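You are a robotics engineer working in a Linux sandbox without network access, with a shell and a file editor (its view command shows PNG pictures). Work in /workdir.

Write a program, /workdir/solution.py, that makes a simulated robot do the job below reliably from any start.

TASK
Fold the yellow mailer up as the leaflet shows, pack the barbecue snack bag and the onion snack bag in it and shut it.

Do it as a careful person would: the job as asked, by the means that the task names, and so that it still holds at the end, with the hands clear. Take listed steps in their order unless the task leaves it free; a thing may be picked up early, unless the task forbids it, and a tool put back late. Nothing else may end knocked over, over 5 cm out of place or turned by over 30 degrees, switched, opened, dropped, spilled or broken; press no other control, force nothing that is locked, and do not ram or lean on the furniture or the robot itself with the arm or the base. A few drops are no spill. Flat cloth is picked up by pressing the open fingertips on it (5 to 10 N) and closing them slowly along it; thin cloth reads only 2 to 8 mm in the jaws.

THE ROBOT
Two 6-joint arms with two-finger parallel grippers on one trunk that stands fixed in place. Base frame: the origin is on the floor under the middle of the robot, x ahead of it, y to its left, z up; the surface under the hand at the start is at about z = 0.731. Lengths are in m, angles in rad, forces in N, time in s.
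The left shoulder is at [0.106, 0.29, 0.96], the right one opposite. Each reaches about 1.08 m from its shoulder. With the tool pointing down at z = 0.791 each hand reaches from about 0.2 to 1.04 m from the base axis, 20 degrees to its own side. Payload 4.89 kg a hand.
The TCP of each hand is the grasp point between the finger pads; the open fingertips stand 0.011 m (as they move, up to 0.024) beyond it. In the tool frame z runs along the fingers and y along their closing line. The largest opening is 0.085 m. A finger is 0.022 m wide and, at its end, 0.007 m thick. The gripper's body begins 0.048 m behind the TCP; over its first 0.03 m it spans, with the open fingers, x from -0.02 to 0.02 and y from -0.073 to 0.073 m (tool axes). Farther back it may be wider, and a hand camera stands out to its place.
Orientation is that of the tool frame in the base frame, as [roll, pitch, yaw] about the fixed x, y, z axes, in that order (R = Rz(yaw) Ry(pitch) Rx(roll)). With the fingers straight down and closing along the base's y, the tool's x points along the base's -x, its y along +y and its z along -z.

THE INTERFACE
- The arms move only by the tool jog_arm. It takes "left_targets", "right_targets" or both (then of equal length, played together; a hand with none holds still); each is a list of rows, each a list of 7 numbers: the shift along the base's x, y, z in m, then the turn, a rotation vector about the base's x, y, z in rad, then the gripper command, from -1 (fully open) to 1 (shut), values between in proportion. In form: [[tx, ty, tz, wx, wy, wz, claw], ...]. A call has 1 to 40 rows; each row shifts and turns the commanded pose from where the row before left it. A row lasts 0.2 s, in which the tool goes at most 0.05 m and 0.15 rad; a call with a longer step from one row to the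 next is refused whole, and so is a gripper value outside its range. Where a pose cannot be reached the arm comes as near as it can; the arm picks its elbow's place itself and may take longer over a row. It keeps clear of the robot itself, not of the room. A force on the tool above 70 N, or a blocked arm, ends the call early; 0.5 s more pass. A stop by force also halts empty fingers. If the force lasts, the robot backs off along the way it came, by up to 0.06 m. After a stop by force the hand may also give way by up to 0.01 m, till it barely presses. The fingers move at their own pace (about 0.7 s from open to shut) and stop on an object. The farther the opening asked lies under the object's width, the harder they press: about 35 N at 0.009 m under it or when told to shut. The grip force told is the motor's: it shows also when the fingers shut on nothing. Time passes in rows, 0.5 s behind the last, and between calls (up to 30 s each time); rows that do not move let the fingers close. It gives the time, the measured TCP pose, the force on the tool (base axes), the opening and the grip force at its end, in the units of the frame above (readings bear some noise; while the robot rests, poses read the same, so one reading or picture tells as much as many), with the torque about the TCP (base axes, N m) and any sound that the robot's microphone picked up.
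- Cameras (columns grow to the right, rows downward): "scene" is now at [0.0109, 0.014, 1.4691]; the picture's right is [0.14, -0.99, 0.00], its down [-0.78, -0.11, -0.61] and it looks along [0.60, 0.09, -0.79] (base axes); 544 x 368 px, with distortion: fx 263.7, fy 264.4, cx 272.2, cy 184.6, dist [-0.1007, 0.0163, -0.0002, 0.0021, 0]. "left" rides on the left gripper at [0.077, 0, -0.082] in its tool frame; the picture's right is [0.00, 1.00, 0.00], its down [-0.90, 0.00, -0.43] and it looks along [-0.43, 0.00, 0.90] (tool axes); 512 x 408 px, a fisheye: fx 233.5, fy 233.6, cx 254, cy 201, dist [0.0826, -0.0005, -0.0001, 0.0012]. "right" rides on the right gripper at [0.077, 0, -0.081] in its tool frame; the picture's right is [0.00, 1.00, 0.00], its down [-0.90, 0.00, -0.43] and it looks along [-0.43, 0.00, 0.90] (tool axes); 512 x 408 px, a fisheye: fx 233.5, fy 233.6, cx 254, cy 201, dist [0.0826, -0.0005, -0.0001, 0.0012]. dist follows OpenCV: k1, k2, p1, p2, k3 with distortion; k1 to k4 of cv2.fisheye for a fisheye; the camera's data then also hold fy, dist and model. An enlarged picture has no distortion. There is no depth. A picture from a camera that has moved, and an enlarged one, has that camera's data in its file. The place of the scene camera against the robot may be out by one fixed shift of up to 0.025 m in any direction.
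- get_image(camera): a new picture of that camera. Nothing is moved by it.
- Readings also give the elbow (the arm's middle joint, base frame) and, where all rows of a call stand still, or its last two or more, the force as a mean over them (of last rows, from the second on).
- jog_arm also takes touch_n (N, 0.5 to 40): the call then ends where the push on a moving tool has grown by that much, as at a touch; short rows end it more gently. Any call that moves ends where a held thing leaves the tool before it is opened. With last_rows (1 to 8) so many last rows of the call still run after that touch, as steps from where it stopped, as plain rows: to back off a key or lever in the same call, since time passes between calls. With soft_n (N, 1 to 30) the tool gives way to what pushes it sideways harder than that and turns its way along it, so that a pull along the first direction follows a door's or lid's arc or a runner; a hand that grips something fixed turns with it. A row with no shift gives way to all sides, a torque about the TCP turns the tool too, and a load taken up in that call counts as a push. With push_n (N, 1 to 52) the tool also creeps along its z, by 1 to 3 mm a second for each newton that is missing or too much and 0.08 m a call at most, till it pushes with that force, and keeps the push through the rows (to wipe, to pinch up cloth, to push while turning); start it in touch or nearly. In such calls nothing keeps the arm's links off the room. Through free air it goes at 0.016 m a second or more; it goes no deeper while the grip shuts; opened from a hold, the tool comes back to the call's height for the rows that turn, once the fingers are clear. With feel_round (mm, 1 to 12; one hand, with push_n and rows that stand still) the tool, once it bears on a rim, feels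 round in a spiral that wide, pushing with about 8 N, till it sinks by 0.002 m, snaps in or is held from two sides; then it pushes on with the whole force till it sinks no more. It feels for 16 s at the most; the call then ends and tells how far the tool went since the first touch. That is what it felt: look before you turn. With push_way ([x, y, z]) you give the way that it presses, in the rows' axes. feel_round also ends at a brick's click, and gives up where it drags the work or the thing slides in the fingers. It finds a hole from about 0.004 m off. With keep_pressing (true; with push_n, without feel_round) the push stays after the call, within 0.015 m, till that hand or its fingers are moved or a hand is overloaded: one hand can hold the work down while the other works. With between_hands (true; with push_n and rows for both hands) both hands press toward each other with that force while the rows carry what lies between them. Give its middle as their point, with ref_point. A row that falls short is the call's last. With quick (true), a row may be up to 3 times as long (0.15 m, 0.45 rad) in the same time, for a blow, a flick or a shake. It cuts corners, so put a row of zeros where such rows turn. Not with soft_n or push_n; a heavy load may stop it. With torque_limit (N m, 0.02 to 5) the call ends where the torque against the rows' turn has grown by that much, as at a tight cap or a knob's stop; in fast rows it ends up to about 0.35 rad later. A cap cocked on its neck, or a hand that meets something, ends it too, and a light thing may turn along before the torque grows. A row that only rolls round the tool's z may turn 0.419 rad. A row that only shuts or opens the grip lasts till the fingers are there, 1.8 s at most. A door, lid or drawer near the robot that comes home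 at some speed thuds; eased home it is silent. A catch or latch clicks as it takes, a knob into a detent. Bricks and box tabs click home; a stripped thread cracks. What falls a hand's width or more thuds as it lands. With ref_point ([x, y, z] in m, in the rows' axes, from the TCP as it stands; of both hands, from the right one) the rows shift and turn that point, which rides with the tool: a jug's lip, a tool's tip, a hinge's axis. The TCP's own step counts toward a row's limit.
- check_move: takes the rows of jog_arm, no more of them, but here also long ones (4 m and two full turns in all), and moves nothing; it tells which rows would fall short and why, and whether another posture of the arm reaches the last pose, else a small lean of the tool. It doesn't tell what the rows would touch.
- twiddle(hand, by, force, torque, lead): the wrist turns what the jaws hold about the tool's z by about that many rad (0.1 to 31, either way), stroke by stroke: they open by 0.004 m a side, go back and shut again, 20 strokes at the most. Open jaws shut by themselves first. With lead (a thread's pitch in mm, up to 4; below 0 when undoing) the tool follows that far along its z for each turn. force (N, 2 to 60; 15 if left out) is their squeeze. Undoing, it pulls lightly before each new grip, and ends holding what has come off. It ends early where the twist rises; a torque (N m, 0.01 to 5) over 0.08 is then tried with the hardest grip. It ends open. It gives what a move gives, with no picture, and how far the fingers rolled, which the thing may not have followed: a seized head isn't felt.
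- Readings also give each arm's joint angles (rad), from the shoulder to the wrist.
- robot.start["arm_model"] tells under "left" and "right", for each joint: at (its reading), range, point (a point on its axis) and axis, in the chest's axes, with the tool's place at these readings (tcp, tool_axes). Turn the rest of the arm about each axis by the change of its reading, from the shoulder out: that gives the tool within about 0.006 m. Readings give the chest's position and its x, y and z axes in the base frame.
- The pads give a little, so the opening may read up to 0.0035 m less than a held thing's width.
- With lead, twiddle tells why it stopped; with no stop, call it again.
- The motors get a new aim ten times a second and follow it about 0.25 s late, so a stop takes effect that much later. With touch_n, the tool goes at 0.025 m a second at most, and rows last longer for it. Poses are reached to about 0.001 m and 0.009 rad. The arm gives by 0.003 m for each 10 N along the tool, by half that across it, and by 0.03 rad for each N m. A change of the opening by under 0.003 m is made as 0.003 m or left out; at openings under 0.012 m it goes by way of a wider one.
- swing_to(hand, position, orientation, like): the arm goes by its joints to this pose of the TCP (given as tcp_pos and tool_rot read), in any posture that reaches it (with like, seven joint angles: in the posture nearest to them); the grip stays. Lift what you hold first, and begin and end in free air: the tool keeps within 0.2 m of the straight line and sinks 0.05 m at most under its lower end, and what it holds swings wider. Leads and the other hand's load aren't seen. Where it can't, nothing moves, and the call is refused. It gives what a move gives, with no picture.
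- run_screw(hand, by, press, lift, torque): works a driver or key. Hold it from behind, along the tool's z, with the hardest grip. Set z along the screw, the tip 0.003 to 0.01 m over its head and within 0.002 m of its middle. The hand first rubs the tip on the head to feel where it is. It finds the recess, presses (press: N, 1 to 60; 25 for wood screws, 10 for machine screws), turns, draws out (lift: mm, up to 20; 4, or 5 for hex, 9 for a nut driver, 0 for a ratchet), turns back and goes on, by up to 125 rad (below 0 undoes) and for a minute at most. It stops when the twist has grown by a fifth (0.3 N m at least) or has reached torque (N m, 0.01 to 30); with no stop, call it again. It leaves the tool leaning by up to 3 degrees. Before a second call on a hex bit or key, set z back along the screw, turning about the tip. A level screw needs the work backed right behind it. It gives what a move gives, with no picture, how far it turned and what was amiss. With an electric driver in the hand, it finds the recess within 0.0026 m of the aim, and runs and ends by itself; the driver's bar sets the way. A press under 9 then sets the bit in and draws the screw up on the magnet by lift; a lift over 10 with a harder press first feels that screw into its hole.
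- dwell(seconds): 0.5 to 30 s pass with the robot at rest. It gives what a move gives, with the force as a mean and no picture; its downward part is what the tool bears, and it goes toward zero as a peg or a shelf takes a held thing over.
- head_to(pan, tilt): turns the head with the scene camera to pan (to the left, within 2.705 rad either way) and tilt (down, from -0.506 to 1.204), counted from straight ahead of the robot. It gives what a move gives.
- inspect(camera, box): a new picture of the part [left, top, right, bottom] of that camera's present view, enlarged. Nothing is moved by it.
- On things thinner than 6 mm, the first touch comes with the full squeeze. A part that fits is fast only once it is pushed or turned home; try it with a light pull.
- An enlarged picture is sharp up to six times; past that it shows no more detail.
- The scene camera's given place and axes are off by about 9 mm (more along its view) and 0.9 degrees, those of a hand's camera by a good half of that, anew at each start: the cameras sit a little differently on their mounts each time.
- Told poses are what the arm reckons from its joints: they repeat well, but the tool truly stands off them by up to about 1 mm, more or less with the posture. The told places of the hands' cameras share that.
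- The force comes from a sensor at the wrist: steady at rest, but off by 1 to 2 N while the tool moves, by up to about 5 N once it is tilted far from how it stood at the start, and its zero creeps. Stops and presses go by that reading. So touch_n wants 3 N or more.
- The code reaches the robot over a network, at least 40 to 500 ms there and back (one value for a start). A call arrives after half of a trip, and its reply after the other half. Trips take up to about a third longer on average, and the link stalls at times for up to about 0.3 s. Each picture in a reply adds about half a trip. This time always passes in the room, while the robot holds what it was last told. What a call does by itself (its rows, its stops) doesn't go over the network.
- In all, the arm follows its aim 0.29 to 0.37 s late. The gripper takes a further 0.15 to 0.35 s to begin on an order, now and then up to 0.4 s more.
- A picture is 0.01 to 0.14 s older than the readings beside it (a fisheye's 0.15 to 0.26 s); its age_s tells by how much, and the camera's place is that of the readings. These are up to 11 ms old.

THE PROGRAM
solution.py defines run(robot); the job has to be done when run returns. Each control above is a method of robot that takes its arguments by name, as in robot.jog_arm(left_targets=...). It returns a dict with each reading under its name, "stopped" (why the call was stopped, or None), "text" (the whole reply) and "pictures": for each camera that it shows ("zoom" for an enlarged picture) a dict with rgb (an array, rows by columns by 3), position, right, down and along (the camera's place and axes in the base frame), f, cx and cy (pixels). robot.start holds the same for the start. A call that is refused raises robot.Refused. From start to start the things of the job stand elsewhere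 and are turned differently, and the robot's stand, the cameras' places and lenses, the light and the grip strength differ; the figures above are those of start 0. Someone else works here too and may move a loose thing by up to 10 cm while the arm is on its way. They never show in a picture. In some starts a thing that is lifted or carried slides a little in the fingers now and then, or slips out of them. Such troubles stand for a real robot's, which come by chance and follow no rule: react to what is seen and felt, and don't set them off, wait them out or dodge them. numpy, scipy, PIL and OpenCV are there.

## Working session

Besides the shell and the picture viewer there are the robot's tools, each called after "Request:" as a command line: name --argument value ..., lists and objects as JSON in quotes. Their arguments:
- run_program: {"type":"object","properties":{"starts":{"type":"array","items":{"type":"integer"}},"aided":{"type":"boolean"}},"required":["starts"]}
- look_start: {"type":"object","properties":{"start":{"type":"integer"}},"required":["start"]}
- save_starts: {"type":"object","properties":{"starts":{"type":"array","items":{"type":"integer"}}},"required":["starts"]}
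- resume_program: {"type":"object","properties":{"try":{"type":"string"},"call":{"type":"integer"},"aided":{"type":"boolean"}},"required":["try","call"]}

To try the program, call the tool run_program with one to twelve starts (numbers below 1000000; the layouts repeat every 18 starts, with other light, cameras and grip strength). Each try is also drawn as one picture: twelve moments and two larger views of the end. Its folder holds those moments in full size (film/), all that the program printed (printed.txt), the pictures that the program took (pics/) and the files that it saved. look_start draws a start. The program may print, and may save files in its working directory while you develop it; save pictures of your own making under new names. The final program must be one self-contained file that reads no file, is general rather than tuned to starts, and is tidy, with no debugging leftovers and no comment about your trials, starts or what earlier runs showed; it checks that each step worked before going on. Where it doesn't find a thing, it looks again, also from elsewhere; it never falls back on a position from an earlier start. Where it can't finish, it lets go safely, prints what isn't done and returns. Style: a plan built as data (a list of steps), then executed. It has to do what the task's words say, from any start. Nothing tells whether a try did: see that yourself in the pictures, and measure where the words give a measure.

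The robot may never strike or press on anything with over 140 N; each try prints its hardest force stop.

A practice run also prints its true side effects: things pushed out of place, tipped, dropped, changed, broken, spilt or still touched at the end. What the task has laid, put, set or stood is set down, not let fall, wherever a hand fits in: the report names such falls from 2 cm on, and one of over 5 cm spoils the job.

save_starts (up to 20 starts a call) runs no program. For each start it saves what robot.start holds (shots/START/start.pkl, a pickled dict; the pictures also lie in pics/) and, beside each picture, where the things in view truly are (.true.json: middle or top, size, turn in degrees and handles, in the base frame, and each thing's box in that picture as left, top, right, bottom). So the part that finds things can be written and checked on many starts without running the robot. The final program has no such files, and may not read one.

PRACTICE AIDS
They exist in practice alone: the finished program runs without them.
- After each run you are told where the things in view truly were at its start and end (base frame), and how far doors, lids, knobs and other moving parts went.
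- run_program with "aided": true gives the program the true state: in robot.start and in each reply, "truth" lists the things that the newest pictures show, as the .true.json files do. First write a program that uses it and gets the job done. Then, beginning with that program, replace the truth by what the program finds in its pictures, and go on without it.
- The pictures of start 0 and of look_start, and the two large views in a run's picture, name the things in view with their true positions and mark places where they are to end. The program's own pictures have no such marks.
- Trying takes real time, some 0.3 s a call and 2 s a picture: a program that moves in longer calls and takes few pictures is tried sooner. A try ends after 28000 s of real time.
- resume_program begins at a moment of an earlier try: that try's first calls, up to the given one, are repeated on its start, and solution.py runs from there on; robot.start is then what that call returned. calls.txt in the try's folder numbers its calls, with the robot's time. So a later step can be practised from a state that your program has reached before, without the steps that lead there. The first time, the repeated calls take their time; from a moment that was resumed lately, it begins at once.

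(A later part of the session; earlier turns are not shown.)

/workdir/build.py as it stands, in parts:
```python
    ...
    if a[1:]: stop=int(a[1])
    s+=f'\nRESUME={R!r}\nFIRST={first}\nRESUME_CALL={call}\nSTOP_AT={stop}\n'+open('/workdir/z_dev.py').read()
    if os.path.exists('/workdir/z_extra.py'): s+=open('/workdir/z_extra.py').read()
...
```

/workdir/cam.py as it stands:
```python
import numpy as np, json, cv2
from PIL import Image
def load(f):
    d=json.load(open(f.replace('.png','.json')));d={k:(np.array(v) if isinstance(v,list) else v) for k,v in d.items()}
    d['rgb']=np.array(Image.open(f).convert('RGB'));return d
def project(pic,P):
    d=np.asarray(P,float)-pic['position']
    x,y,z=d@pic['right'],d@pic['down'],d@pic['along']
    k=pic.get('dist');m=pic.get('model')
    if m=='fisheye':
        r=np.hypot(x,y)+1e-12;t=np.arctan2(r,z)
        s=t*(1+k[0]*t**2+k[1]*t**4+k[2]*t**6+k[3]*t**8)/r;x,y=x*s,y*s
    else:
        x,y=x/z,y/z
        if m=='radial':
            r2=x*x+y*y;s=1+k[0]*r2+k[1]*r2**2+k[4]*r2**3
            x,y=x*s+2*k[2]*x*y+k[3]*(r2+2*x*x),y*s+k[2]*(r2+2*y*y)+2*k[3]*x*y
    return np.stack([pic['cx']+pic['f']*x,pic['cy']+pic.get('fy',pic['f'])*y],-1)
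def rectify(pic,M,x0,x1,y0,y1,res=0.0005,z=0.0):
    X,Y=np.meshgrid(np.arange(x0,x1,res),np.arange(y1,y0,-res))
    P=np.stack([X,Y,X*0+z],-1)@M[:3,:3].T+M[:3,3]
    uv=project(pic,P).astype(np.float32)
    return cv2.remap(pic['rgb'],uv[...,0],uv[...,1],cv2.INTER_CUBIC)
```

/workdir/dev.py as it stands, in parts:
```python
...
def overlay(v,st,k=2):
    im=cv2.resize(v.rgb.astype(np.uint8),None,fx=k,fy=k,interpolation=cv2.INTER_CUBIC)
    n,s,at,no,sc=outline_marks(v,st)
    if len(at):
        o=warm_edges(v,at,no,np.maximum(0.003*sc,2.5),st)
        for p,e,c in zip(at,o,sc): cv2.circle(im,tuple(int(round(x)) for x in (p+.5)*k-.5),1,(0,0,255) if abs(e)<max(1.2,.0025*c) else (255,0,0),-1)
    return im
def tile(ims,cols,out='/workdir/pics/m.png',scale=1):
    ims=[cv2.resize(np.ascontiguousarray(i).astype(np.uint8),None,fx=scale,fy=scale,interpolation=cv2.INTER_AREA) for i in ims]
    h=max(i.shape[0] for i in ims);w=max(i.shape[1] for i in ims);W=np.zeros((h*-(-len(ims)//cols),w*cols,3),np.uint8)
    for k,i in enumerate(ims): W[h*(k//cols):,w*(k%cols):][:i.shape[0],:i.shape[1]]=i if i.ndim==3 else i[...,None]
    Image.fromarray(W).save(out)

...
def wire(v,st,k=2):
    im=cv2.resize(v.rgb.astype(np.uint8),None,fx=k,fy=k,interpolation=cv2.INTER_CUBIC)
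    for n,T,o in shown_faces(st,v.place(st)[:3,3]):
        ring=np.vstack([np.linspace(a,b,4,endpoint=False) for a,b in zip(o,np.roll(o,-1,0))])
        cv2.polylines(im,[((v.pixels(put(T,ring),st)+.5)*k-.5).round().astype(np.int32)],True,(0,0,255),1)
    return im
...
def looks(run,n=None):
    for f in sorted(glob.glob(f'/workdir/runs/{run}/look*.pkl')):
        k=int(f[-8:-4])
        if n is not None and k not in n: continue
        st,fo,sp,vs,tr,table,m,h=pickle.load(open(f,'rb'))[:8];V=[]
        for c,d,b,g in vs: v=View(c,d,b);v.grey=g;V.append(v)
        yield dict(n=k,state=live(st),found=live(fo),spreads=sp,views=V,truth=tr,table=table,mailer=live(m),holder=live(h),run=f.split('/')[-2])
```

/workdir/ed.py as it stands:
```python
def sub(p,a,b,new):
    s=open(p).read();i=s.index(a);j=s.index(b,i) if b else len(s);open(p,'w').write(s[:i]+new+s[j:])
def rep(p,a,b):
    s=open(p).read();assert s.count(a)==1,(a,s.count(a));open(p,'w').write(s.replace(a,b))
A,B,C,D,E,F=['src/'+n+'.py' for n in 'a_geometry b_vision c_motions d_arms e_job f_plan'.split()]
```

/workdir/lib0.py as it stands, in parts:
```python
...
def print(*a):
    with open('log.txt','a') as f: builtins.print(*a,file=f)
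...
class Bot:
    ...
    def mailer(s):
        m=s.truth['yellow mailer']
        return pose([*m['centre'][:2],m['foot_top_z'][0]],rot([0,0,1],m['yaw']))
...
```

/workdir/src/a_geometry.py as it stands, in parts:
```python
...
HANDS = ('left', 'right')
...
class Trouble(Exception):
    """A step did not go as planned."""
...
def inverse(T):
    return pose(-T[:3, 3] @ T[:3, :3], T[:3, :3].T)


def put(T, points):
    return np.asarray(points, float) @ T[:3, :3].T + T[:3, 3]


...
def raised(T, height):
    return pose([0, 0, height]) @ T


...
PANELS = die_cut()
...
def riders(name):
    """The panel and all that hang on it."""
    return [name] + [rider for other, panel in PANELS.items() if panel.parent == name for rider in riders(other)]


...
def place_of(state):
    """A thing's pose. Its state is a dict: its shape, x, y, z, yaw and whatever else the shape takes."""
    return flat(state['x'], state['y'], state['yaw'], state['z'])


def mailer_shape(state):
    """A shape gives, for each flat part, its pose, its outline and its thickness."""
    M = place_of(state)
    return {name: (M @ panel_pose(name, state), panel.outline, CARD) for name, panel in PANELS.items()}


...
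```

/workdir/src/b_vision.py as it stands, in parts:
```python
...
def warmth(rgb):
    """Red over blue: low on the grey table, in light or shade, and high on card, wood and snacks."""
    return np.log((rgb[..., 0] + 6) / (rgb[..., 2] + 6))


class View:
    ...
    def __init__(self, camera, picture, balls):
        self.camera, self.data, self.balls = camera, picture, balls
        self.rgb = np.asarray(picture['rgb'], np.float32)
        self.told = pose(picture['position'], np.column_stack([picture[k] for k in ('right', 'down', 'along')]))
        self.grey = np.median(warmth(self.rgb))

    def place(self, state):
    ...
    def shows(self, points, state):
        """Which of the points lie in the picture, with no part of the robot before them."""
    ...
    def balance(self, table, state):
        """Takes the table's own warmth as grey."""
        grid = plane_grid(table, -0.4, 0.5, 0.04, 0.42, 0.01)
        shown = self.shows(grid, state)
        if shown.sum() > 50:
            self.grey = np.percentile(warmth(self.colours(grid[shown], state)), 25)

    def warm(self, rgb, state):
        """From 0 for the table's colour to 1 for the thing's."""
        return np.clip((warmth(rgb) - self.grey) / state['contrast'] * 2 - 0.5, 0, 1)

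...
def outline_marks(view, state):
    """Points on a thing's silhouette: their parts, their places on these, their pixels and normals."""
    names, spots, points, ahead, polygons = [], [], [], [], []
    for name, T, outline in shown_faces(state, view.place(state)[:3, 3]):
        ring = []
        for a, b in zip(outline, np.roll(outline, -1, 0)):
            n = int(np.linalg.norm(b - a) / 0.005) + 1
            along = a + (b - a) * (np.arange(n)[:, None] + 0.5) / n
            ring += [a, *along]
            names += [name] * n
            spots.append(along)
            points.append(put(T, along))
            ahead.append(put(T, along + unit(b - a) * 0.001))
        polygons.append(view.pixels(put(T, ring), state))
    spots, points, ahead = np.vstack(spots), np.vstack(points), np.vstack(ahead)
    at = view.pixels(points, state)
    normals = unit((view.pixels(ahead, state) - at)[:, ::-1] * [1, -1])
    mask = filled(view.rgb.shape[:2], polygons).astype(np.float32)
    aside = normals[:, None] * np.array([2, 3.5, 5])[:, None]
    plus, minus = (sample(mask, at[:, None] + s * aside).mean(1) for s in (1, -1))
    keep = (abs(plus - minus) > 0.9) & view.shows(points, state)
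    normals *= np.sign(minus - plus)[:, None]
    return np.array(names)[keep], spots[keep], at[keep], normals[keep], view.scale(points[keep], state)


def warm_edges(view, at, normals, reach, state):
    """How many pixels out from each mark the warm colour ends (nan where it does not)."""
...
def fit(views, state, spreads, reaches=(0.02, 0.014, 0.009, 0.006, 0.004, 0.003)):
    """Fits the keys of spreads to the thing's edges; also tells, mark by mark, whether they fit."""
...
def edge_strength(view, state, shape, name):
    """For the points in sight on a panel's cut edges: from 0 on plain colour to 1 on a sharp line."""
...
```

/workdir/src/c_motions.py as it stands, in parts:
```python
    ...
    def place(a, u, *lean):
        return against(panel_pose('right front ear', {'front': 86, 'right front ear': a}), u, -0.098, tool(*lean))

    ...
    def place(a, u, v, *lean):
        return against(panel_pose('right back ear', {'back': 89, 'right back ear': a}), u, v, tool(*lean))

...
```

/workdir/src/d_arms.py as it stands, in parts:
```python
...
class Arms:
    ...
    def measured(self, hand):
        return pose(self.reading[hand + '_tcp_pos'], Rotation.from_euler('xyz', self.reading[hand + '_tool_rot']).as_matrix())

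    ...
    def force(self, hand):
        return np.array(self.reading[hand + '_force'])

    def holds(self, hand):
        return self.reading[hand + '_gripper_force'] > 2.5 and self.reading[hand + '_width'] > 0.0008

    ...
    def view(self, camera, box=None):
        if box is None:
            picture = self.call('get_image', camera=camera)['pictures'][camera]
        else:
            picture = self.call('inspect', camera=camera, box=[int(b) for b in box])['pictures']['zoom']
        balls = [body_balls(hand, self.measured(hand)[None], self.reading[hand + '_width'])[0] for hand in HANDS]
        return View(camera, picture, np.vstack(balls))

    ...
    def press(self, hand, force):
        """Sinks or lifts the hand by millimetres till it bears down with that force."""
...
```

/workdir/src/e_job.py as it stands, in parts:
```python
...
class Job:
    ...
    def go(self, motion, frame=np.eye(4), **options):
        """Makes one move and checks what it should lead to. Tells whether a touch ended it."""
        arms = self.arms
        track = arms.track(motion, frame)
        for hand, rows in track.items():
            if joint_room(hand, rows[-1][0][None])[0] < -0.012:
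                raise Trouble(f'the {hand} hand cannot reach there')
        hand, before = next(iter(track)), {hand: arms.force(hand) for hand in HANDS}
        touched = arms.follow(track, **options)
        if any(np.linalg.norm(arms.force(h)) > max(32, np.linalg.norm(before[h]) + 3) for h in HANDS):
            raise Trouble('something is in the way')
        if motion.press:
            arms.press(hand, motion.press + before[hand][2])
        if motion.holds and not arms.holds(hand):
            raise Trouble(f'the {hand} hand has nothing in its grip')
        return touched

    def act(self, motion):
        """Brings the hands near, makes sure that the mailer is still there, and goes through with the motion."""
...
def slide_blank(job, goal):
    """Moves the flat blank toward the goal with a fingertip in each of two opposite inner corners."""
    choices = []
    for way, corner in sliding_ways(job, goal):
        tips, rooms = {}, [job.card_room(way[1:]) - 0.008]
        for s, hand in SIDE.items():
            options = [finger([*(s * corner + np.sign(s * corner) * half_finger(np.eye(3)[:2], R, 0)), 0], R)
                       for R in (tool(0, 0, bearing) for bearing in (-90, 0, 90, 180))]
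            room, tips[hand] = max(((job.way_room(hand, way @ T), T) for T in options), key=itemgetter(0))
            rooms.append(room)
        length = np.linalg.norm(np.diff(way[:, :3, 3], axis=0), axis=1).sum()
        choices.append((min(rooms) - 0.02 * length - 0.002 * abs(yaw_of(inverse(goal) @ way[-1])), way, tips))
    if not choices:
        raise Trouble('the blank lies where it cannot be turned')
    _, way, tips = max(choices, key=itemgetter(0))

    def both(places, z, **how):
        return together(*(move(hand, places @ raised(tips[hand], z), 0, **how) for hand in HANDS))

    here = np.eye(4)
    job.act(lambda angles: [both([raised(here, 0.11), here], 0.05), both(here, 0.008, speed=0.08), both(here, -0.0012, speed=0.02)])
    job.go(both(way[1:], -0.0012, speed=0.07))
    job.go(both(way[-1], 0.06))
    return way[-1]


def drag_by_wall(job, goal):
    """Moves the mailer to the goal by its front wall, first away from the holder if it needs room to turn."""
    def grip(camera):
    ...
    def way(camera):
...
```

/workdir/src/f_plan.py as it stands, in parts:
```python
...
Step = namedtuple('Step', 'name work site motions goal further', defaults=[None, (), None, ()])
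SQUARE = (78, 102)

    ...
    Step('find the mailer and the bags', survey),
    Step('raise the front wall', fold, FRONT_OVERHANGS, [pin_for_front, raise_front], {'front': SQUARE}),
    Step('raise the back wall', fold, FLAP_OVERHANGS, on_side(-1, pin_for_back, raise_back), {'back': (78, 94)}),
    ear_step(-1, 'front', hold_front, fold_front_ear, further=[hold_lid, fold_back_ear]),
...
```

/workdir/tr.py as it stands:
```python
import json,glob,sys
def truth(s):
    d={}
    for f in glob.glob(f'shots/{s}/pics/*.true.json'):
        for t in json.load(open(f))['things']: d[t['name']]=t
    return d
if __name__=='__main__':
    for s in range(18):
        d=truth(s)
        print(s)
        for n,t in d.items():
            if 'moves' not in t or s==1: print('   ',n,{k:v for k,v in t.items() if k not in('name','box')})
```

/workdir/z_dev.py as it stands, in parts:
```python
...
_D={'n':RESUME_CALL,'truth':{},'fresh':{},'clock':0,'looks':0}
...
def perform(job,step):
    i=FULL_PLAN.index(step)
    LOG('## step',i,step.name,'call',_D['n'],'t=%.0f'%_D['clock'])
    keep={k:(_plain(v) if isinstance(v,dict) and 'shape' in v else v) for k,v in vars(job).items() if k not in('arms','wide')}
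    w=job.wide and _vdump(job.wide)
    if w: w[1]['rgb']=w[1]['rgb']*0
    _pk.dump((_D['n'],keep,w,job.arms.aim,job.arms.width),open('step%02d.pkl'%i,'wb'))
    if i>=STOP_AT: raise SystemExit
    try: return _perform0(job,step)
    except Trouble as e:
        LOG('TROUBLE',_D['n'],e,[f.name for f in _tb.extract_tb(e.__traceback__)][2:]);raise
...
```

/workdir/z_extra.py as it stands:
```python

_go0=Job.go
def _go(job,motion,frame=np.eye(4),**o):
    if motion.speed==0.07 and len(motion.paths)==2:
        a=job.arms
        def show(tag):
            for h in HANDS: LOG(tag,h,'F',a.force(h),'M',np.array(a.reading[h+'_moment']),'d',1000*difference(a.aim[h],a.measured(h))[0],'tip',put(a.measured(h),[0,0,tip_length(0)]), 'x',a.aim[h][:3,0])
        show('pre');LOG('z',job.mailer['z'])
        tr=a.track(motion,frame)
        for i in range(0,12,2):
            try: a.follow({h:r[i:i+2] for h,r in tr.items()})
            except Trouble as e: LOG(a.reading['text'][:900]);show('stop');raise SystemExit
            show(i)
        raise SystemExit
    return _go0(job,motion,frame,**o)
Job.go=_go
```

Request:
resume_program --try "046_start0" --call 58 --aided true

```text
start 0: the program ran to its end; ended at 126 s after 9 calls; force stops 4, the hardest at 99 N; side effects: none; picture: runs/048_start0/film.png
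truly, at the start (base frame, m): yellow mailer middle [0.519, 0.26, 0.732], turned -25.0 degrees; barbecue snack bag middle [0.618, -0.052, 0.798], turned 11.0 degrees; yellow mailer inside top [0.521, 0.264, 0.733], turned -25.0 degrees; onion snack bag middle [0.605, 0.013, 0.798], turned 11.0 degrees; yellow mailer left back ear middle [0.459, 0.388, 0.732], turned to 0.0 degrees (shut 90.0, open 0.0); yellow mailer left lid wing middle [0.502, 0.471, 0.732], turned to 0.0 degrees (shut 90.0, open 0.0); yellow mailer back wall middle [0.558, 0.344, 0.732], turned to -0.0 degrees (shut 90.0, open 0.0); yellow mailer lid middle [0.597, 0.426, 0.732], turned to 0.0 degrees (shut 90.0, open 0.0); yellow mailer left outer wall middle [0.409, 0.312, 0.732], turned to -0.0 degrees (shut 90.0, open 0.0); yellow mailer left wall top middle [0.374, 0.328, 0.732], turned to -0.0 degrees (shut 90.0, open 0.0); yellow mailer left inner wall middle [0.34, 0.344, 0.732], turned to -0.0 degrees (shut 90.0, open 0.0); yellow mailer tuck flap middle [0.634, 0.505, 0.732], turned to -0.0 degrees (shut 90.0, open 0.0); yellow mailer right lid wing middle [0.692, 0.382, 0.732], turned to 0.0 degrees (shut 90.0, open 0.0); yellow mailer right back ear middle [0.656, 0.296, 0.732], turned to 0.0 degrees (shut 90.0, open 0.0); yellow mailer left front ear middle [0.383, 0.224, 0.732], turned to -0.0 degrees (shut 90.0, open 0.0); wooden bag holder middle [0.611, -0.02, 0.755], turned 11.0 degrees
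truly, at the end (base frame, m): yellow mailer middle [0.475, 0.302, 0.732], turned -33.0 degrees; barbecue snack bag middle [0.618, -0.052, 0.798], turned 11.0 degrees; yellow mailer inside top [0.477, 0.305, 0.733], turned -33.0 degrees; onion snack bag middle [0.605, 0.013, 0.798], turned 11.0 degrees; yellow mailer left back ear middle [0.433, 0.437, 0.732], turned to -0.0 degrees (shut 90.0, open 0.0); yellow mailer right front ear middle [0.516, 0.167, 0.732], turned to 0.0 degrees (shut 90.0, open 0.0); yellow mailer right wall top middle [0.609, 0.215, 0.733], turned to 0.1 degrees (shut 90.0, open 0.0); yellow mailer right outer wall middle [0.577, 0.236, 0.732], turned to 0.1 degrees (shut 90.0, open 0.0); yellow mailer left wall top middle [0.34, 0.389, 0.732], turned to 0.0 degrees (shut 90.0, open 0.0); yellow mailer left outer wall middle [0.372, 0.369, 0.732], turned to -0.0 degrees (shut 90.0, open 0.0); yellow mailer right inner wall middle [0.641, 0.194, 0.733], turned to -0.0 degrees (shut 90.0, open 0.0); yellow mailer left inner wall middle [0.309, 0.41, 0.732], turned to -0.0 degrees (shut 90.0, open 0.0); yellow mailer left lid wing middle [0.487, 0.513, 0.732], turned to 0.0 degrees (shut 90.0, open 0.0); yellow mailer back wall middle [0.525, 0.379, 0.732], turned to -0.0 degrees (shut 90.0, open 0.0); yellow mailer front wall middle [0.425, 0.225, 0.732], turned to 0.0 degrees (shut 90.0, open 0.0); yellow mailer right back ear middle [0.615, 0.319, 0.732], turned to 0.0 degrees (shut 90.0, open 0.0)
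truly, parts that move: yellow mailer left back ear turns from 90 (shut) to 0 (open) degrees: 0 at the start, 0 to 0 on the way, -0 at the end; yellow mailer left lid wing turns from 90 (shut) to 0 (open) degrees: 0 at the start, 0 to 0 on the way, 0 at the end; yellow mailer back wall turns from 90 (shut) to 0 (open) degrees: -0 at the start, -0 to -0 on the way, -0 at the end; yellow mailer lid turns from 90 (shut) to 0 (open) degrees: 0 at the start, 0 to 0 on the way, -0 at the end; yellow mailer left outer wall turns from 90 (shut) to 0 (open) degrees: -0 at the start, -0 to -0 on the way, -0 at the end; yellow mailer left wall top turns from 90 (shut) to 0 (open) degrees: -0 at the start, -0 to -0 on the way, 0 at the end; yellow mailer left inner wall turns from 90 (shut) to 0 (open) degrees: -0 at the start, -0 to -0 on the way, -0 at the end; yellow mailer tuck flap turns from 90 (shut) to 0 (open) degrees: -0 at the start, -0 to -0 on the way, 0 at the end
```

```bash
cd /workdir && cat runs/048_start0/log.txt | cut -c1-400
```

```text
## step 1 raise the front wall call 58 t=0
  look 60 t=117 mailer  212/220 moved 0.2 err 0.2 -0.1 0.1 yaw 0.2 front=0
pre left F [-1.1 -0.1  7. ] M [-0.02  0.    0.01] d [ 0.94  -0.684  1.6  ] tip [0.392 0.435 0.731] x [-0.527 -0.85   0.   ]
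pre right F [-1.  -1.2  4.8] M [0.01 0.07 0.04] d [1.042 1.007 2.   ] tip [0.569 0.168 0.732] x [-0.85   0.527  0.   ]
z 0.7310834390577929
0 left F [-3.6 -0.2  6.9] M [-0.01 -0.01  0.02] d [-0.466 -0.963  1.6  ] tip [0.392 0.435 0.731] x [-0.527 -0.85   0.   ]
0 right F [-3.3 -1.6  5.5] M [-0.05  0.13  0.02] d [-0.338  0.779  2.   ] tip [0.57  0.168 0.732] x [-0.85   0.527  0.   ]
     > 64 F [1.0, 0.5] w 0.0 0.0 stopped in row 2 (left hand): the force on the tool passed its limit at 80 N (the readings are from after the stop); the commanded pose is now the mea
clock: 123.8
left_tcp_pos: [0.3939, 0.4377, 0.7554]
left_tool_rot: [3.141, -0.003, -2.152]
left_force: [-0.6, 0.0, 0.8]
left_moment: [-0.02, -0.09, 0.0]
left_width: 0.0
left_gripper_force: 28.8
left_joint angles: [-0.466, 0.229, 0.0, 2.627, 2.854, 1.569, 0.524]
left_elbow: [0.1491, 0.457, 1.3741]
right_tcp_pos: [0.5641, 0.166, 0.7558]
right_tool_rot: [3.135, 0.002, 2.555]
right_force: [-0.3, 0.0, 0.4]
right_moment: [0.03, -0.01, -0.02]
right_width: 0.0
right_gripper_force: 28.6
right_joint angles: [0.686, 0.915, 0.0, 1.26, 2.182, 1.571, 1.272]
right_elbow: [0.316, -0.201, 1.22]
left joints allow a turn about the tool's z of: [3.491, -2.443]
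right joints allow a turn about the tool's z of: [1.745, -4.189]
chest position: [0.0, 0.0001, 0.9599]
chest axes: [[1.0, 0.0, -0.0002], [0.0, 1.0, 0.0], [0.0002, 0.0, 1.0]]
head pan, tilt: [0.143, 0.913]
stops so far: 4, the hardest at 99 N
stopped i
stop left F [-0.6  0.   0.8] M [-0.02 -0.09  0.  ] d [0. 0. 0.] tip [0.394 0.438 0.732] x [-0.549 -0.836  0.003]
stop right F [-0.3  0.   0.4] M [ 0.03 -0.01 -0.02] d [0. 0. 0.] tip [0.564 0.166 0.732] x [-0.833  0.554 -0.002]
END t=124 
```

```bash
cd /workdir && rm z_extra.py && grep -n "LOST\|TROUBLE" runs/046_start3/log.txt runs/046_start8/log.txt | cut -c1-200 | head -20; cat > t6.py <<'EOF'
exec(open('dev.py').read())
ims=[]
for r in ('046_start3','046_start8'):
    L=[l for l in looks(r) if l['found'] is None][0]
    print(L['n'],{k:v for k,v in L['state'].items() if isinstance(k,str)})
    st,f=fit(L['views'],L['state'],L['spreads']);print(f.mean(),len(f))
    ims+=[overlay(L['views'][0],st,1),wire(L['views'][0],st,1)]
tile(ims,2)
EOF
python3 t6.py
```

```text
runs/046_start3/log.txt:20:  look 86 t=166 mailer LOST 144/328 moved 0.0 err 0.6 -1.5 -1.8 yaw -0.5 front=89
runs/046_start3/log.txt:21:TROUBLE 86 the mailer is not to be seen in the shape it should have ['fold', 'act', 'look']
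runs/046_start3/log.txt:26:  look 102 t=192 mailer LOST 163/328 moved 0.0 err -0.0 -1.4 -1.8 yaw -0.5 front=88 back=1
runs/046_start3/log.txt:27:TROUBLE 102 the mailer is not to be seen in the shape it should have ['fold', 'act', 'look']
runs/046_start3/log.txt:32:  look 119 t=219 mailer LOST 160/329 moved 0.0 err -0.1 -1.3 -1.8 yaw -0.5 front=88 back=1
runs/046_start3/log.txt:33:TROUBLE 119 the mailer is not to be seen in the shape it should have ['fold', 'act', 'look']
runs/046_start3/log.txt:38:  look 136 t=248 mailer LOST 146/327 moved 0.0 err -0.3 -1.3 -1.8 yaw -0.5 front=88 back=1
runs/046_start3/log.txt:39:TROUBLE 136 the mailer is not to be seen in the shape it should have ['fold', 'act', 'look']
runs/046_start8/log.txt:18:  look 77 t=154 mailer LOST 174/317 moved 0.0 err 0.7 -2.3 -0.9 yaw -0.1 front=86
runs/046_start8/log.txt:19:TROUBLE 77 the mailer is not to be seen in the shape it should have ['fold', 'act', 'look']
runs/046_start8/log.txt:24:  look 93 t=181 mailer LOST 171/317 moved 0.0 err 0.4 -2.3 -0.9 yaw -0.2 front=85 back=1
runs/046_start8/log.txt:25:TROUBLE 93 the mailer is not to be seen in the shape it should have ['fold', 'act', 'look']
runs/046_start8/log.txt:30:  look 110 t=209 mailer LOST 172/318 moved 0.0 err 0.5 -2.2 -0.9 yaw -0.1 front=85 back=1
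runs/046_start8/log.txt:31:TROUBLE 110 the mailer is not to be seen in the shape it should have ['fold', 'act', 'look']
runs/046_start8/log.txt:36:  look 127 t=238 mailer LOST 132/316 moved 0.0 err 0.4 -2.2 -1.9 yaw -0.1 front=85 back=1
runs/046_start8/log.txt:37:TROUBLE 127 the mailer is not to be seen in the shape it should have ['fold', 'act', 'look']
86 {'shape': <function mailer_shape at 0x7f933e134220>, 'contrast': 0.7, 'x': np.float64(0.729610817253632), 'y': np.float64(0.21045482952836544), 'z': np.float64(0.7211832493240404), 'yaw': np.float64(142.50375148625966), 'front': np.float64(88.54912224470883)}
0.48623853211009177 327
77 {'shape': <function mailer_shape at 0x7f933e134220>, 'contrast': 0.7, 'x': np.float64(0.7286687261753939), 'y': np.float64(0.3066824769259756), 'z': np.float64(0.7300833723026757), 'yaw': np.float64(144.87065611730046), 'front': np.float64(85.66492209129012)}
0.5709779179810726 317
```

View /workdir/pics/m.png

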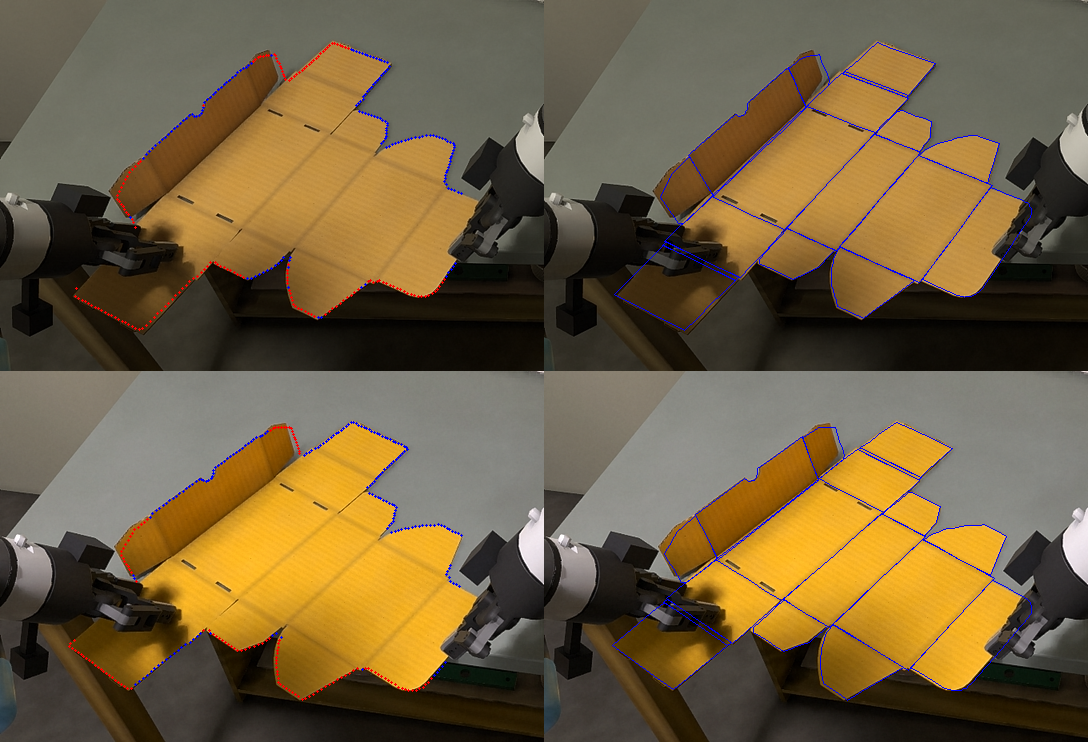

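```bash
cd /workdir && grep -h "|" runs/046_start17/log.txt | cut -c1-330 | head -30; cat > t6.py <<'EOF'
exec(open('dev.py').read())
ims=[]
for r in ('046_start17','046_start10'):
    L=[l for l in looks(r) if len(l['views'])==3 and l['state'].get('lid',0)>50][0]
    st=L['found'];print(L['n'],{k:round(v,3) for k,v in st.items() if isinstance(k,str) and k!='shape'})
    ims+=[overlay(v,st,1) for v in L['views']]
tile(ims,3)
EOF
python3 t6.py
```

```text
  look 49 t=103 mailer  265/282 274/298 224/285 moved 5.3 err 0.4 -0.3 -0.0 yaw -0.0 front=87 | front=88 LfrontE=-12 RfrontE=-12
  look 74 t=173 mailer  116/128 159/192 253/267 moved 2.5 err -1.0 -0.4 -0.0 yaw 0.4 front=87 back=84 | back=84 front=88 LfrontE=-12 RfrontE=-12
  look 101 t=240 mailer  238/268 166/177 160/209 moved 2.2 err 0.9 -0.4 -0.0 yaw -0.4 front=84 back=81 | front=87 LfrontE=87 RfrontE=-12
  look 119 t=280 mailer  326/342 195/213 160/314 moved 1.8 err 1.2 -1.4 -0.0 yaw 0.1 front=85 back=86 | back=84 front=87 LbackE=89 LfrontE=87
  look 145 t=344 mailer  258/279 186/292 150/177 moved 1.6 err -0.1 -0.8 -0.0 yaw -0.6 front=86 back=84 | front=87 LbackE=89 LfrontE=87 RfrontE=85
  look 163 t=386 mailer  351/357 287/309 166/187 moved 1.9 err 1.1 0.4 -0.0 yaw -0.6 front=86 back=86 | back=85 front=87 LbackE=89 RbackE=91 RfrontE=85
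  look 203 t=469 mailer  211/252 285/398 263/281 moved 3.0 err 2.1 -0.2 -0.0 yaw 0.5 front=86 back=89 | front=87 LbackE=89 LfrontE=87 RbackE=90 RfrontE=90 Rinner=91 Router=90 Rtop=88
  look 242 t=554 mailer  314/315 251/257 282/449 moved 1.7 err 0.4 -0.4 -0.0 yaw -0.6 front=87 back=90 | LbackE=90 LfrontE=90 Linner=91 Louter=90 Ltop=88 RbackE=90 Router=90 Rtop=88
  look 263 t=600 mailer  245/247 236/240 moved 0.8 err 1.0 0.0 -0.0 yaw -0.6 front=89 back=90 | back=89 front=89 Ltop=88 RbackE=90 RfrontE=90 Rinner=91 Router=90 Rtop=88
  look 270 t=614 mailer  237/239 165/165 moved 2.5 err 0.9 0.2 -0.0 yaw -0.4 front=89 back=90 | back=89 front=89 LfrontE=90 Linner=91 Ltop=88 RfrontE=90 Rinner=91 Rtop=88
  look 283 t=639 mailer  272/279 221/235 moved 0.8 err 1.0 0.1 -0.0 yaw -0.0 front=89 back=90 | back=89 front=89 LbackE=90 LfrontE=90 Linner=91 Louter=90 Ltop=88 Rtop=88
  look 290 t=652 mailer  239/240 161/161 moved 2.6 err 0.9 0.6 -0.0 yaw -0.5 front=89 back=90 | back=89 front=89 LfrontE=90 Linner=91 Ltop=88 RfrontE=90 Rinner=91 Rtop=88
  look 308 t=692 mailer  202/262 470/560 260/395 moved 4.3 err 3.7 -0.3 -0.0 yaw 0.3 front=86 back=90 | LbackE=90 LfrontE=90 Linner=91 Louter=90 Ltop=88 Rinner=91 Rwing=90 Router=90 Rtop=88
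  look 326 t=732 mailer  201/237 489/534 277/313 moved 4.0 err 3.5 -1.5 -0.0 yaw 0.9 front=86 back=90 | back=90 LbackE=90 LfrontE=90 Linner=91 Louter=90 Ltop=88 Rinner=91 Rwing=90 Rtop=88 flap=66
  look 344 t=774 mailer  151/160 268/356 229/351 moved 3.0 err 0.7 0.2 -0.0 yaw 0.2 front=89 back=91 | LfrontE=90 Linner=91 Lwing=94 Louter=90 Ltop=88 RfrontE=90 Rinner=91 Rwing=90 Router=90 Rtop=88 flap=65
  look 360 t=813 mailer  136/136 169/169 215/223 moved 1.0 err 1.1 -0.0 -0.0 yaw -0.8 front=89 back=91 | front=89 LfrontE=90 Linner=91 Lwing=89 Louter=90 Ltop=88 lid=90 Rinner=91 Rwing=90 Router=90 Rtop=88 flap=89
  look 366 t=826 mailer  170/170 286/292 356/410 moved 1.2 err 1.5 0.1 -0.0 yaw -0.4 front=89 back=92 | front=89 LbackE=90 LfrontE=90 Linner=91 Lwing=89 Louter=90 Ltop=88 RbackE=90 Router=90 Rtop=88 flap=89
  look 381 t=860 mailer  136/136 165/167 195/202 moved 1.7 err -0.3 -0.0 -0.0 yaw -0.9 front=89 back=91 | front=89 LfrontE=90 Linner=91 Lwing=89 Louter=90 Ltop=88 lid=91 Rinner=91 Rwing=90 Router=90 Rtop=88 flap=89
  look 387 t=872 mailer  166/166 285/297 342/391 moved 2.0 err 0.4 0.3 -0.0 yaw -0.4 front=89 back=91 | front=89 LbackE=90 LfrontE=90 Linner=91 Lwing=89 Louter=90 Ltop=88 RbackE=90 Router=90 Rtop=88 flap=89
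  look 402 t=907 mailer  134/134 165/165 201/203 moved 1.4 err 0.0 0.1 -0.0 yaw -0.8 front=89 back=91 | front=89 LfrontE=90 Linner=91 Lwing=89 Louter=90 Ltop=88 lid=91 Rinner=91 Rwing=90 Router=90 Rtop=88 flap=89
  look 408 t=919 mailer  173/173 289/292 347/394 moved 1.5 err 0.5 0.2 -0.0 yaw -0.3 front=89 back=91 | front=89 LbackE=90 LfrontE=90 Linner=91 Lwing=89 Louter=90 Ltop=88 RbackE=90 Router=90 Rtop=88 flap=89
  look 422 t=952 mailer  136/136 152/154 210/215 moved 1.8 err 0.1 -0.7 -0.0 yaw -0.9 front=89 back=91 | front=89 LfrontE=90 Linner=91 Lwing=89 Louter=90 Ltop=88 lid=91 Rinner=91 Rwing=90 Router=90 Rtop=88 flap=89
360 {'contrast': 0.7, 'x': np.float64(0.522), 'y': np.float64(0.242), 'z': np.float64(0.721), 'yaw': np.float64(-109.807), 'front': np.float64(88.709), 'back': np.float64(91.477), 'left front ear': np.float64(89.859), 'left back ear': np.float64(87.849), 'right front ear': np.float64(85.924), 'right back ear': np.float64(91.355), 'right outer': 89.5, 'right top': 89.5, 'right inner': 89.5, 'left outer': 89.5, 'left top': 89.5, 'left inner': 89.5, 'right wing': np.float64(93.983), 'flap': np.float64(101.5), 'left wing': np.float64(92.856), 'lid': np.float64(90.0)}
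359 {'contrast': 0.7, 'x': np.float64(0.537), 'y': np.float64(0.229), 'z': np.float64(0.737), 'yaw': np.float64(-97.782), 'front': np.float64(89.306), 'back': np.float64(91.604), 'left front ear': np.float64(86.206), 'left back ear': np.float64(90.68), 'right front ear': np.float64(83.379), 'right back ear': np.float64(85.77), 'right outer': 89.5, 'right top': 89.5, 'right inner': 89.5, 'left outer': 89.5, 'left top': 89.5, 'left inner': 89.5, 'right wing': np.float64(89.997), 'flap': np.float64(101.5), 'left wing': np.float64(92.933), 'lid': np.float64(90.0)}
```

View /workdir/pics/m.png

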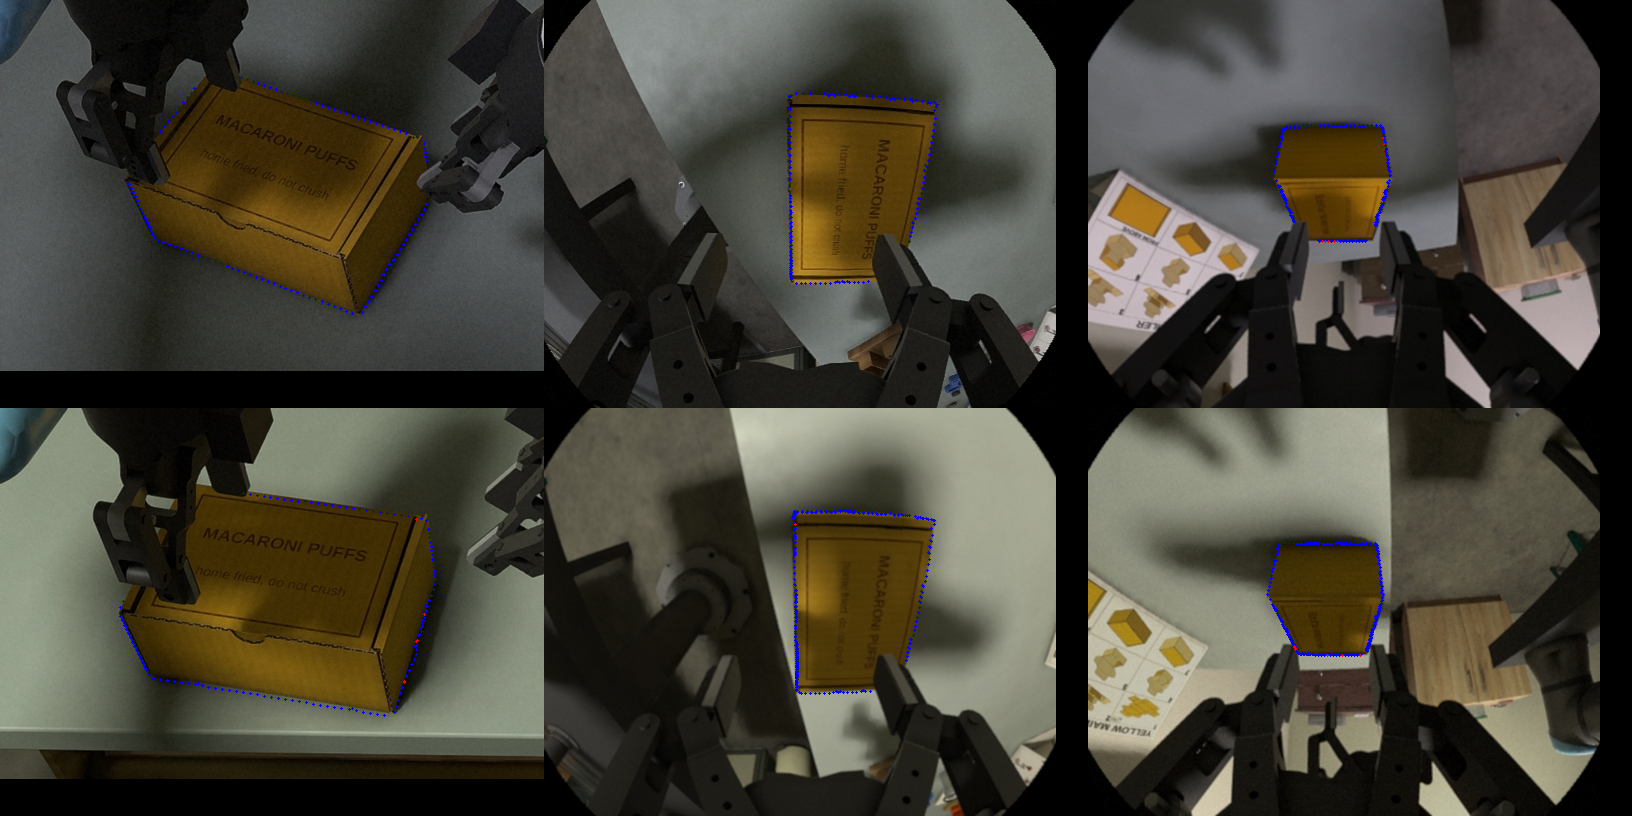

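```bash
cd /workdir && nproc && python3 - <<'EOF'
exec(open('ed.py').read())
rep(E,"""        hand, before = next(iter(track)), {hand: arms.force(hand) for hand in HANDS}
""","""        before = {hand: arms.force(hand) for hand in HANDS}
""")
rep(E,"""        if motion.press:
            arms.press(hand, motion.press + before[hand][2])
        if motion.holds and not arms.holds(hand):
            raise Trouble(f'the {hand} hand has nothing in its grip')
""","""        for hand in track:
            if motion.press:
                arms.press(hand, motion.press + before[hand][2])
            if motion.holds and not arms.holds(hand):
                raise Trouble(f'the {hand} hand has nothing in its grip')
""")
rep(E,"""    job.act(lambda angles: [both([raised(here, 0.11), here], 0.05), both(here, 0.008, speed=0.08), both(here, -0.0012, speed=0.02)])
    job.go(both(way[1:], -0.0012, speed=0.07))
""","""    job.act(lambda angles: [both([raised(here, 0.11), here], 0.05), both(here, 0.008, speed=0.08),
                            both(here, -0.0012, speed=0.02, press=5)])
    # A fingertip that rubs on the table jams, so the tips stay just over where they felt it.
    for hand in HANDS:
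        tips[hand][2, 3] = job.arms.measured(hand)[2, 3] - job.mailer['z']
    job.go(both(place_of(job.mailer), 0.0006))
    job.go(both(way[1:], 0.0006, speed=0.05))
""")
rep(B,"""        self.grey = np.median(warmth(self.rgb))
""","""        self.grey, self.table = np.median(warmth(self.rgb)), None
""")
rep(B,'''        """Takes the table's own warmth as grey."""
''','''        """Takes the table's own warmth as grey."""
        self.table = table
''')
rep(B,'''    def warm(self, rgb, state):''','''    def overhangs(self, points, state):
        """Which of the points are seen against the floor before the table."""
        if self.table is None:
            return np.zeros(len(points), bool)
        eye, points = (put(inverse(self.table), p) for p in (self.place(state)[:3, 3], points))
        return (points[:, 2] < eye[2]) & (points[:, 1] * eye[2] < eye[1] * points[:, 2])

    def warm(self, rgb, state):''')
rep(B,"keep = (abs(plus - minus) > 0.9) & view.shows(points, state)","keep = (abs(plus - minus) > 0.9) & view.shows(points, state) & ~view.overhangs(points, state)")
rep(F,"""[pin_for_front, raise_front], {'front': SQUARE}),""","""[pin_for_front, raise_front],
         {'front': SQUARE, 'left front ear': STRAIGHT, 'right front ear': STRAIGHT}),""")
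rep(F,"SQUARE = (78, 102)","SQUARE, STRAIGHT = (78, 102), (-40, 16)")
s=open('dev.py').read().replace("v.grey=g;V","v.grey=g;v.table=table;V");open('dev.py','w').write(s)
s=open('z_dev.py').read().replace("open('step%02d.pkl'%i,'wb'))","open('step%02d.pkl'%(i+100*_D.setdefault(i,0)),'wb'));_D[i]+=1");open('z_dev.py','w').write(s)
EOF
cat > t7.py <<'EOF'
exec(open('dev.py').read())
import os
from multiprocessing import Pool
def short(n): return n.replace(' wall','').replace('right ','R').replace('left ','L').replace(' ear','E').replace('lid wing','wing').replace('tuck ','')
LONG={short(n):n for n in PANELS}
def sil(view,state):
    parts, spots, at, normals, scale = outline_marks(view, state)
    if not len(at): return 0,0
    o=warm_edges(view, at, normals, np.maximum(0.004 * scale, 2.5), state)
    f=np.isfinite(o);return f.sum(),(~f).sum()
def job(a):
    r,n,names=a;L=next(looks(r,[n]));st=dict(L['found']);out=[]
    for nm,old,tr in names:
        A=np.arange(-24,121,3);E=[];S=[]
        for x in A:
            sh=mailer_shape({**st,nm:x})
            E.append(sum((edge_strength(v,st,sh,q)-.5).sum() for v in L['views'] for q in riders(nm)))
            S.append(np.sum([sil(v,{**st,nm:x}) for v in L['views']],0))
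        out.append((r,n,nm,old,tr,st.get(nm),np.array(E),np.array(S)))
        if tr is not None: st[nm]=tr
    return out
if __name__=='__main__':
    J=[]
    for d in sorted(glob.glob('runs/0[4-9]*')):
        if not os.path.exists(d+'/log.txt') or d<'runs/041':continue
        n=None
        for l in open(d+'/log.txt'):
            if l.startswith('  look'): n=int(l.split()[1])
            if l.startswith('  measure'):
                J.append((d[5:],n,[(LONG[a],float(b),None if c=='None' else float(c)) for a,b,c in re.findall(r'(\w+)=(\S+)/(\S+)',l)]))
    t=time.time();R=sum(Pool(os.cpu_count()).map(job,J),[]);print(len(R),time.time()-t)
    pickle.dump(R,open('sweeps.pkl','wb'))
EOF
OMP_NUM_THREADS=1 python3 t7.py
```

```text
2
85 83.28472661972046
```

```bash
cd /workdir && cat > t8.py <<'EOF'
import pickle,numpy as np
R=pickle.load(open('sweeps.pkl','rb'));A=np.arange(-24,121,3)
for we,wf,wm in [(1,0,0),(1,0,.5),(1,.25,.5),(1,0,1),(1,.5,1),(1,0,2),(0,0,1),(0,.5,.5)]:
    bad=[];errs=[];marg=[]
    for r,n,nm,old,tr,g,E,S in R:
        if tr is None: tr={'flap':66}.get(nm,87 if g>30 else 0)
        m=we*E+wf*S[:,0]-wm*S[:,1];w=np.exp((m-m.max())/6)*(abs(A-A[m.argmax()])<10);a=np.average(A,weights=w)
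        if nm in('lid',) or nm=='flap' and tr>80: a=min(a,90)
        errs.append(a-tr);marg.append(m[abs(A-tr)<10].max()-m[abs(A-tr)>20].max())
        if abs(a-tr)>7: bad.append(f'{r[:3]}_{r[9:]}:{n} {nm} {a:.0f}/{tr:.0f}')
    print(we,wf,wm,'med %.1f'%np.median(np.abs(errs)),np.sort(marg)[:14].round(),bad[:12])
for r,n,nm,old,tr,g,E,S in R:
    if nm=='lid' and n<370: print(r,n,'\n',E.round()[24:],'\n',S[24:,1])
EOF
python3 t8.py
```

```text
1 0 0 med 1.2 [-25. -20. -17. -13. -13. -12. -12. -12.  -7.  -7.  -7.  -6.  -6.   6.] ['046_10:211 right inner 97/90', '046_14:171 right front ear 0/86', '046_14:177 right front ear -2/87', '046_17:360 lid 71/90', '046_17:381 lid 69/91', '046_17:402 lid 66/91', '046_17:422 lid 52/91']
1 0 0.5 med 1.1 [-15. -15. -12. -12. -12.  -7.  -7.  -6.  -6.  -3.  -2.  -2.  -2.   6.] ['046_14:171 right front ear 0/86', '046_14:177 right front ear -2/87', '046_17:360 lid 74/90', '046_17:381 lid 71/91']
1 0.25 0.5 med 1.7 [-16. -14. -11. -10. -10.  -7.  -4.  -3.  -2.  -0.   1.   3.   5.   6.] ['044_14:57 front 63/88', '046_10:74 front 60/88', '046_14:65 front 63/89', '046_14:171 right front ear 1/86', '046_14:177 right front ear -2/87', '046_14:289 left top 82/89', '046_17:49 front 60/88']
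1 0 1 med 1.0 [-18. -17. -12. -12. -12.  -7.  -7.  -6.  -6.  -2.  -2.  -2.  -2.   6.] ['046_14:171 right front ear 0/86', '046_14:177 right front ear -2/87']
1 0.5 1 med 1.6 [-50. -32. -28. -27. -16. -12.  -5.  -5.   2.   2.   6.   6.   7.   7.] ['044_14:57 front 63/88', '046_10:74 front 60/88', '046_14:65 front 63/89', '046_14:171 right front ear 1/86', '046_14:177 right front ear -1/87', '046_14:289 left top 82/89', '046_17:49 front 60/88']
1 0 2 med 1.0 [-23. -21. -12. -12. -12. -12.  -7.  -7.  -6.  -6.  -2.  -2.  -2.  -2.] ['046_14:171 right front ear 0/86', '046_14:177 right front ear -2/87', '046_17:49 front 57/88']
0 0 1 med 2.7 [-18. -16. -15. -13. -12. -10.  -5.  -4.  -4.  -3.  -1.  -1.  -1.  -1.] ['044_10:57 front 22/88', '044_14:57 front 59/88', '046_10:74 front 61/88', '046_10:126 left front ear -0/85', '046_10:145 left back ear 82/92', '046_10:163 right front ear 0/84', '046_10:180 right back ear 50/87', '046_10:211 right top -20/89', '046_10:211 right inner -20/90', '046_10:242 left top -16/88', '046_10:242 left inner -20/91', '046_10:308 right wing 79/89']
0 0.5 0.5 med 3.4 [-69. -63. -57. -50. -46. -38. -28. -22. -22. -19. -16. -14. -12. -12.] ['044_10:57 front 60/88', '044_14:57 front 63/88', '046_10:74 front 60/88', '046_10:126 left front ear 2/85', '046_10:163 right front ear 4/84', '046_10:180 right back ear 111/87', '046_10:211 right outer 69/90', '046_10:211 right top 66/89', '046_10:211 right inner -18/90', '046_10:242 left top 36/88', '046_10:242 left inner -18/91', '046_10:308 right wing 70/89']
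046_start10 359 
 [  9.   9. -19.  -9.  -6. -14.   9.  13.  10.  14.  22.  21.  25.  23.
  27.  24.  23.  24.  22.  22.  20.  21.  20.  18.  14.] 
 [101  93  97  92  73  57  52  51  50  41  30  12   3   3   3   3   3   3
   3   3   3   3   4   5   8]
046_start17 360 
 [-19.  -5. -13.  -2.  -1.   3.  19.  21.  19.  22.   1.  -3.  -5.   1.
   1.   1.  -0.   0.   0.  -1.  -1.   0.   2.   4.   4.] 
 [ 69 101 101  86  73  64  53  43  41  34  22   8   0   0   0   0   0   0
   0   0   0   0   0   0   1]
046_start17 366 
 [-30.  -7.   2.  -6. -28. -29. -41. -42. -46. -45. -10.  -9.  -7.  -2.
   0.   1.   1.   1.   1.   1.  -0.   0.   3.   6.  14.] 
 [167 144 124 122 122 110 105  87  72  50  27  20  18  19  19  19  19  20
  20  21  22  23  23  21  19]
```

```bash
cd /workdir && cat > t6.py <<'EOF'
exec(open('dev.py').read())
L=next(looks('046_start14',[171]));st=L['found'];print({k:round(v,3) for k,v in st.items() if isinstance(k,str) and k!='shape'})
tile([overlay(v,{**st,'right front ear':86},1) for v in L['views']]+[wire(v,{**st,'right front ear':86},1) for v in L['views']],3)
R=pickle.load(open('sweeps.pkl','rb'))
for r in R:
    if r[1] in(171,) and '14' in r[0]: print(r[6].round(),r[7][:,1])
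EOF
python3 t6.py; grep -n "look 17[17]" runs/046_start14/log.txt
```

```text
{'contrast': 0.7, 'x': np.float64(0.416), 'y': np.float64(0.257), 'z': np.float64(0.723), 'yaw': np.float64(-113.777), 'front': np.float64(74.081), 'back': np.float64(85.203), 'left front ear': np.float64(89.51), 'left back ear': np.float64(91.135), 'right front ear': np.float64(90.0)}
[-35. -39. -34. -26. -19. -22.  -3.  14.  17.  16.  -5. -12. -20. -23. -22. -31. -29. -29. -32. -32. -30. -31. -29. -29. -28. -25. -22. -20. -18. -16. -12.  -8.  -6.  -2.  -4.  -5.  -3.   4.   3.
   5.  -5. -15. -20. -25. -31. -36. -38. -39. -40.] [163 163 163 163 165 165 165 166 166 166 168 170 172 174 178 174 172 169 169 168 168 168 168 167 166 167 167 167 167 167 167 168 168 168 168 168 170 170 170 170 170 170 171 171 171 171 172 171 171]
47:  look 171 t=349 mailer  354/361 20/188 121/178 moved 1.1 err 0.6 -0.2 0.4 yaw 0.2 front=74 back=85 | front=87 LbackE=91 LfrontE=87 RfrontE=86
50:  look 177 t=360 mailer  433/454 346/362 314/414 moved 1.1 err 1.3 0.5 0.4 yaw 0.3 front=74 back=85 | LfrontE=87
```

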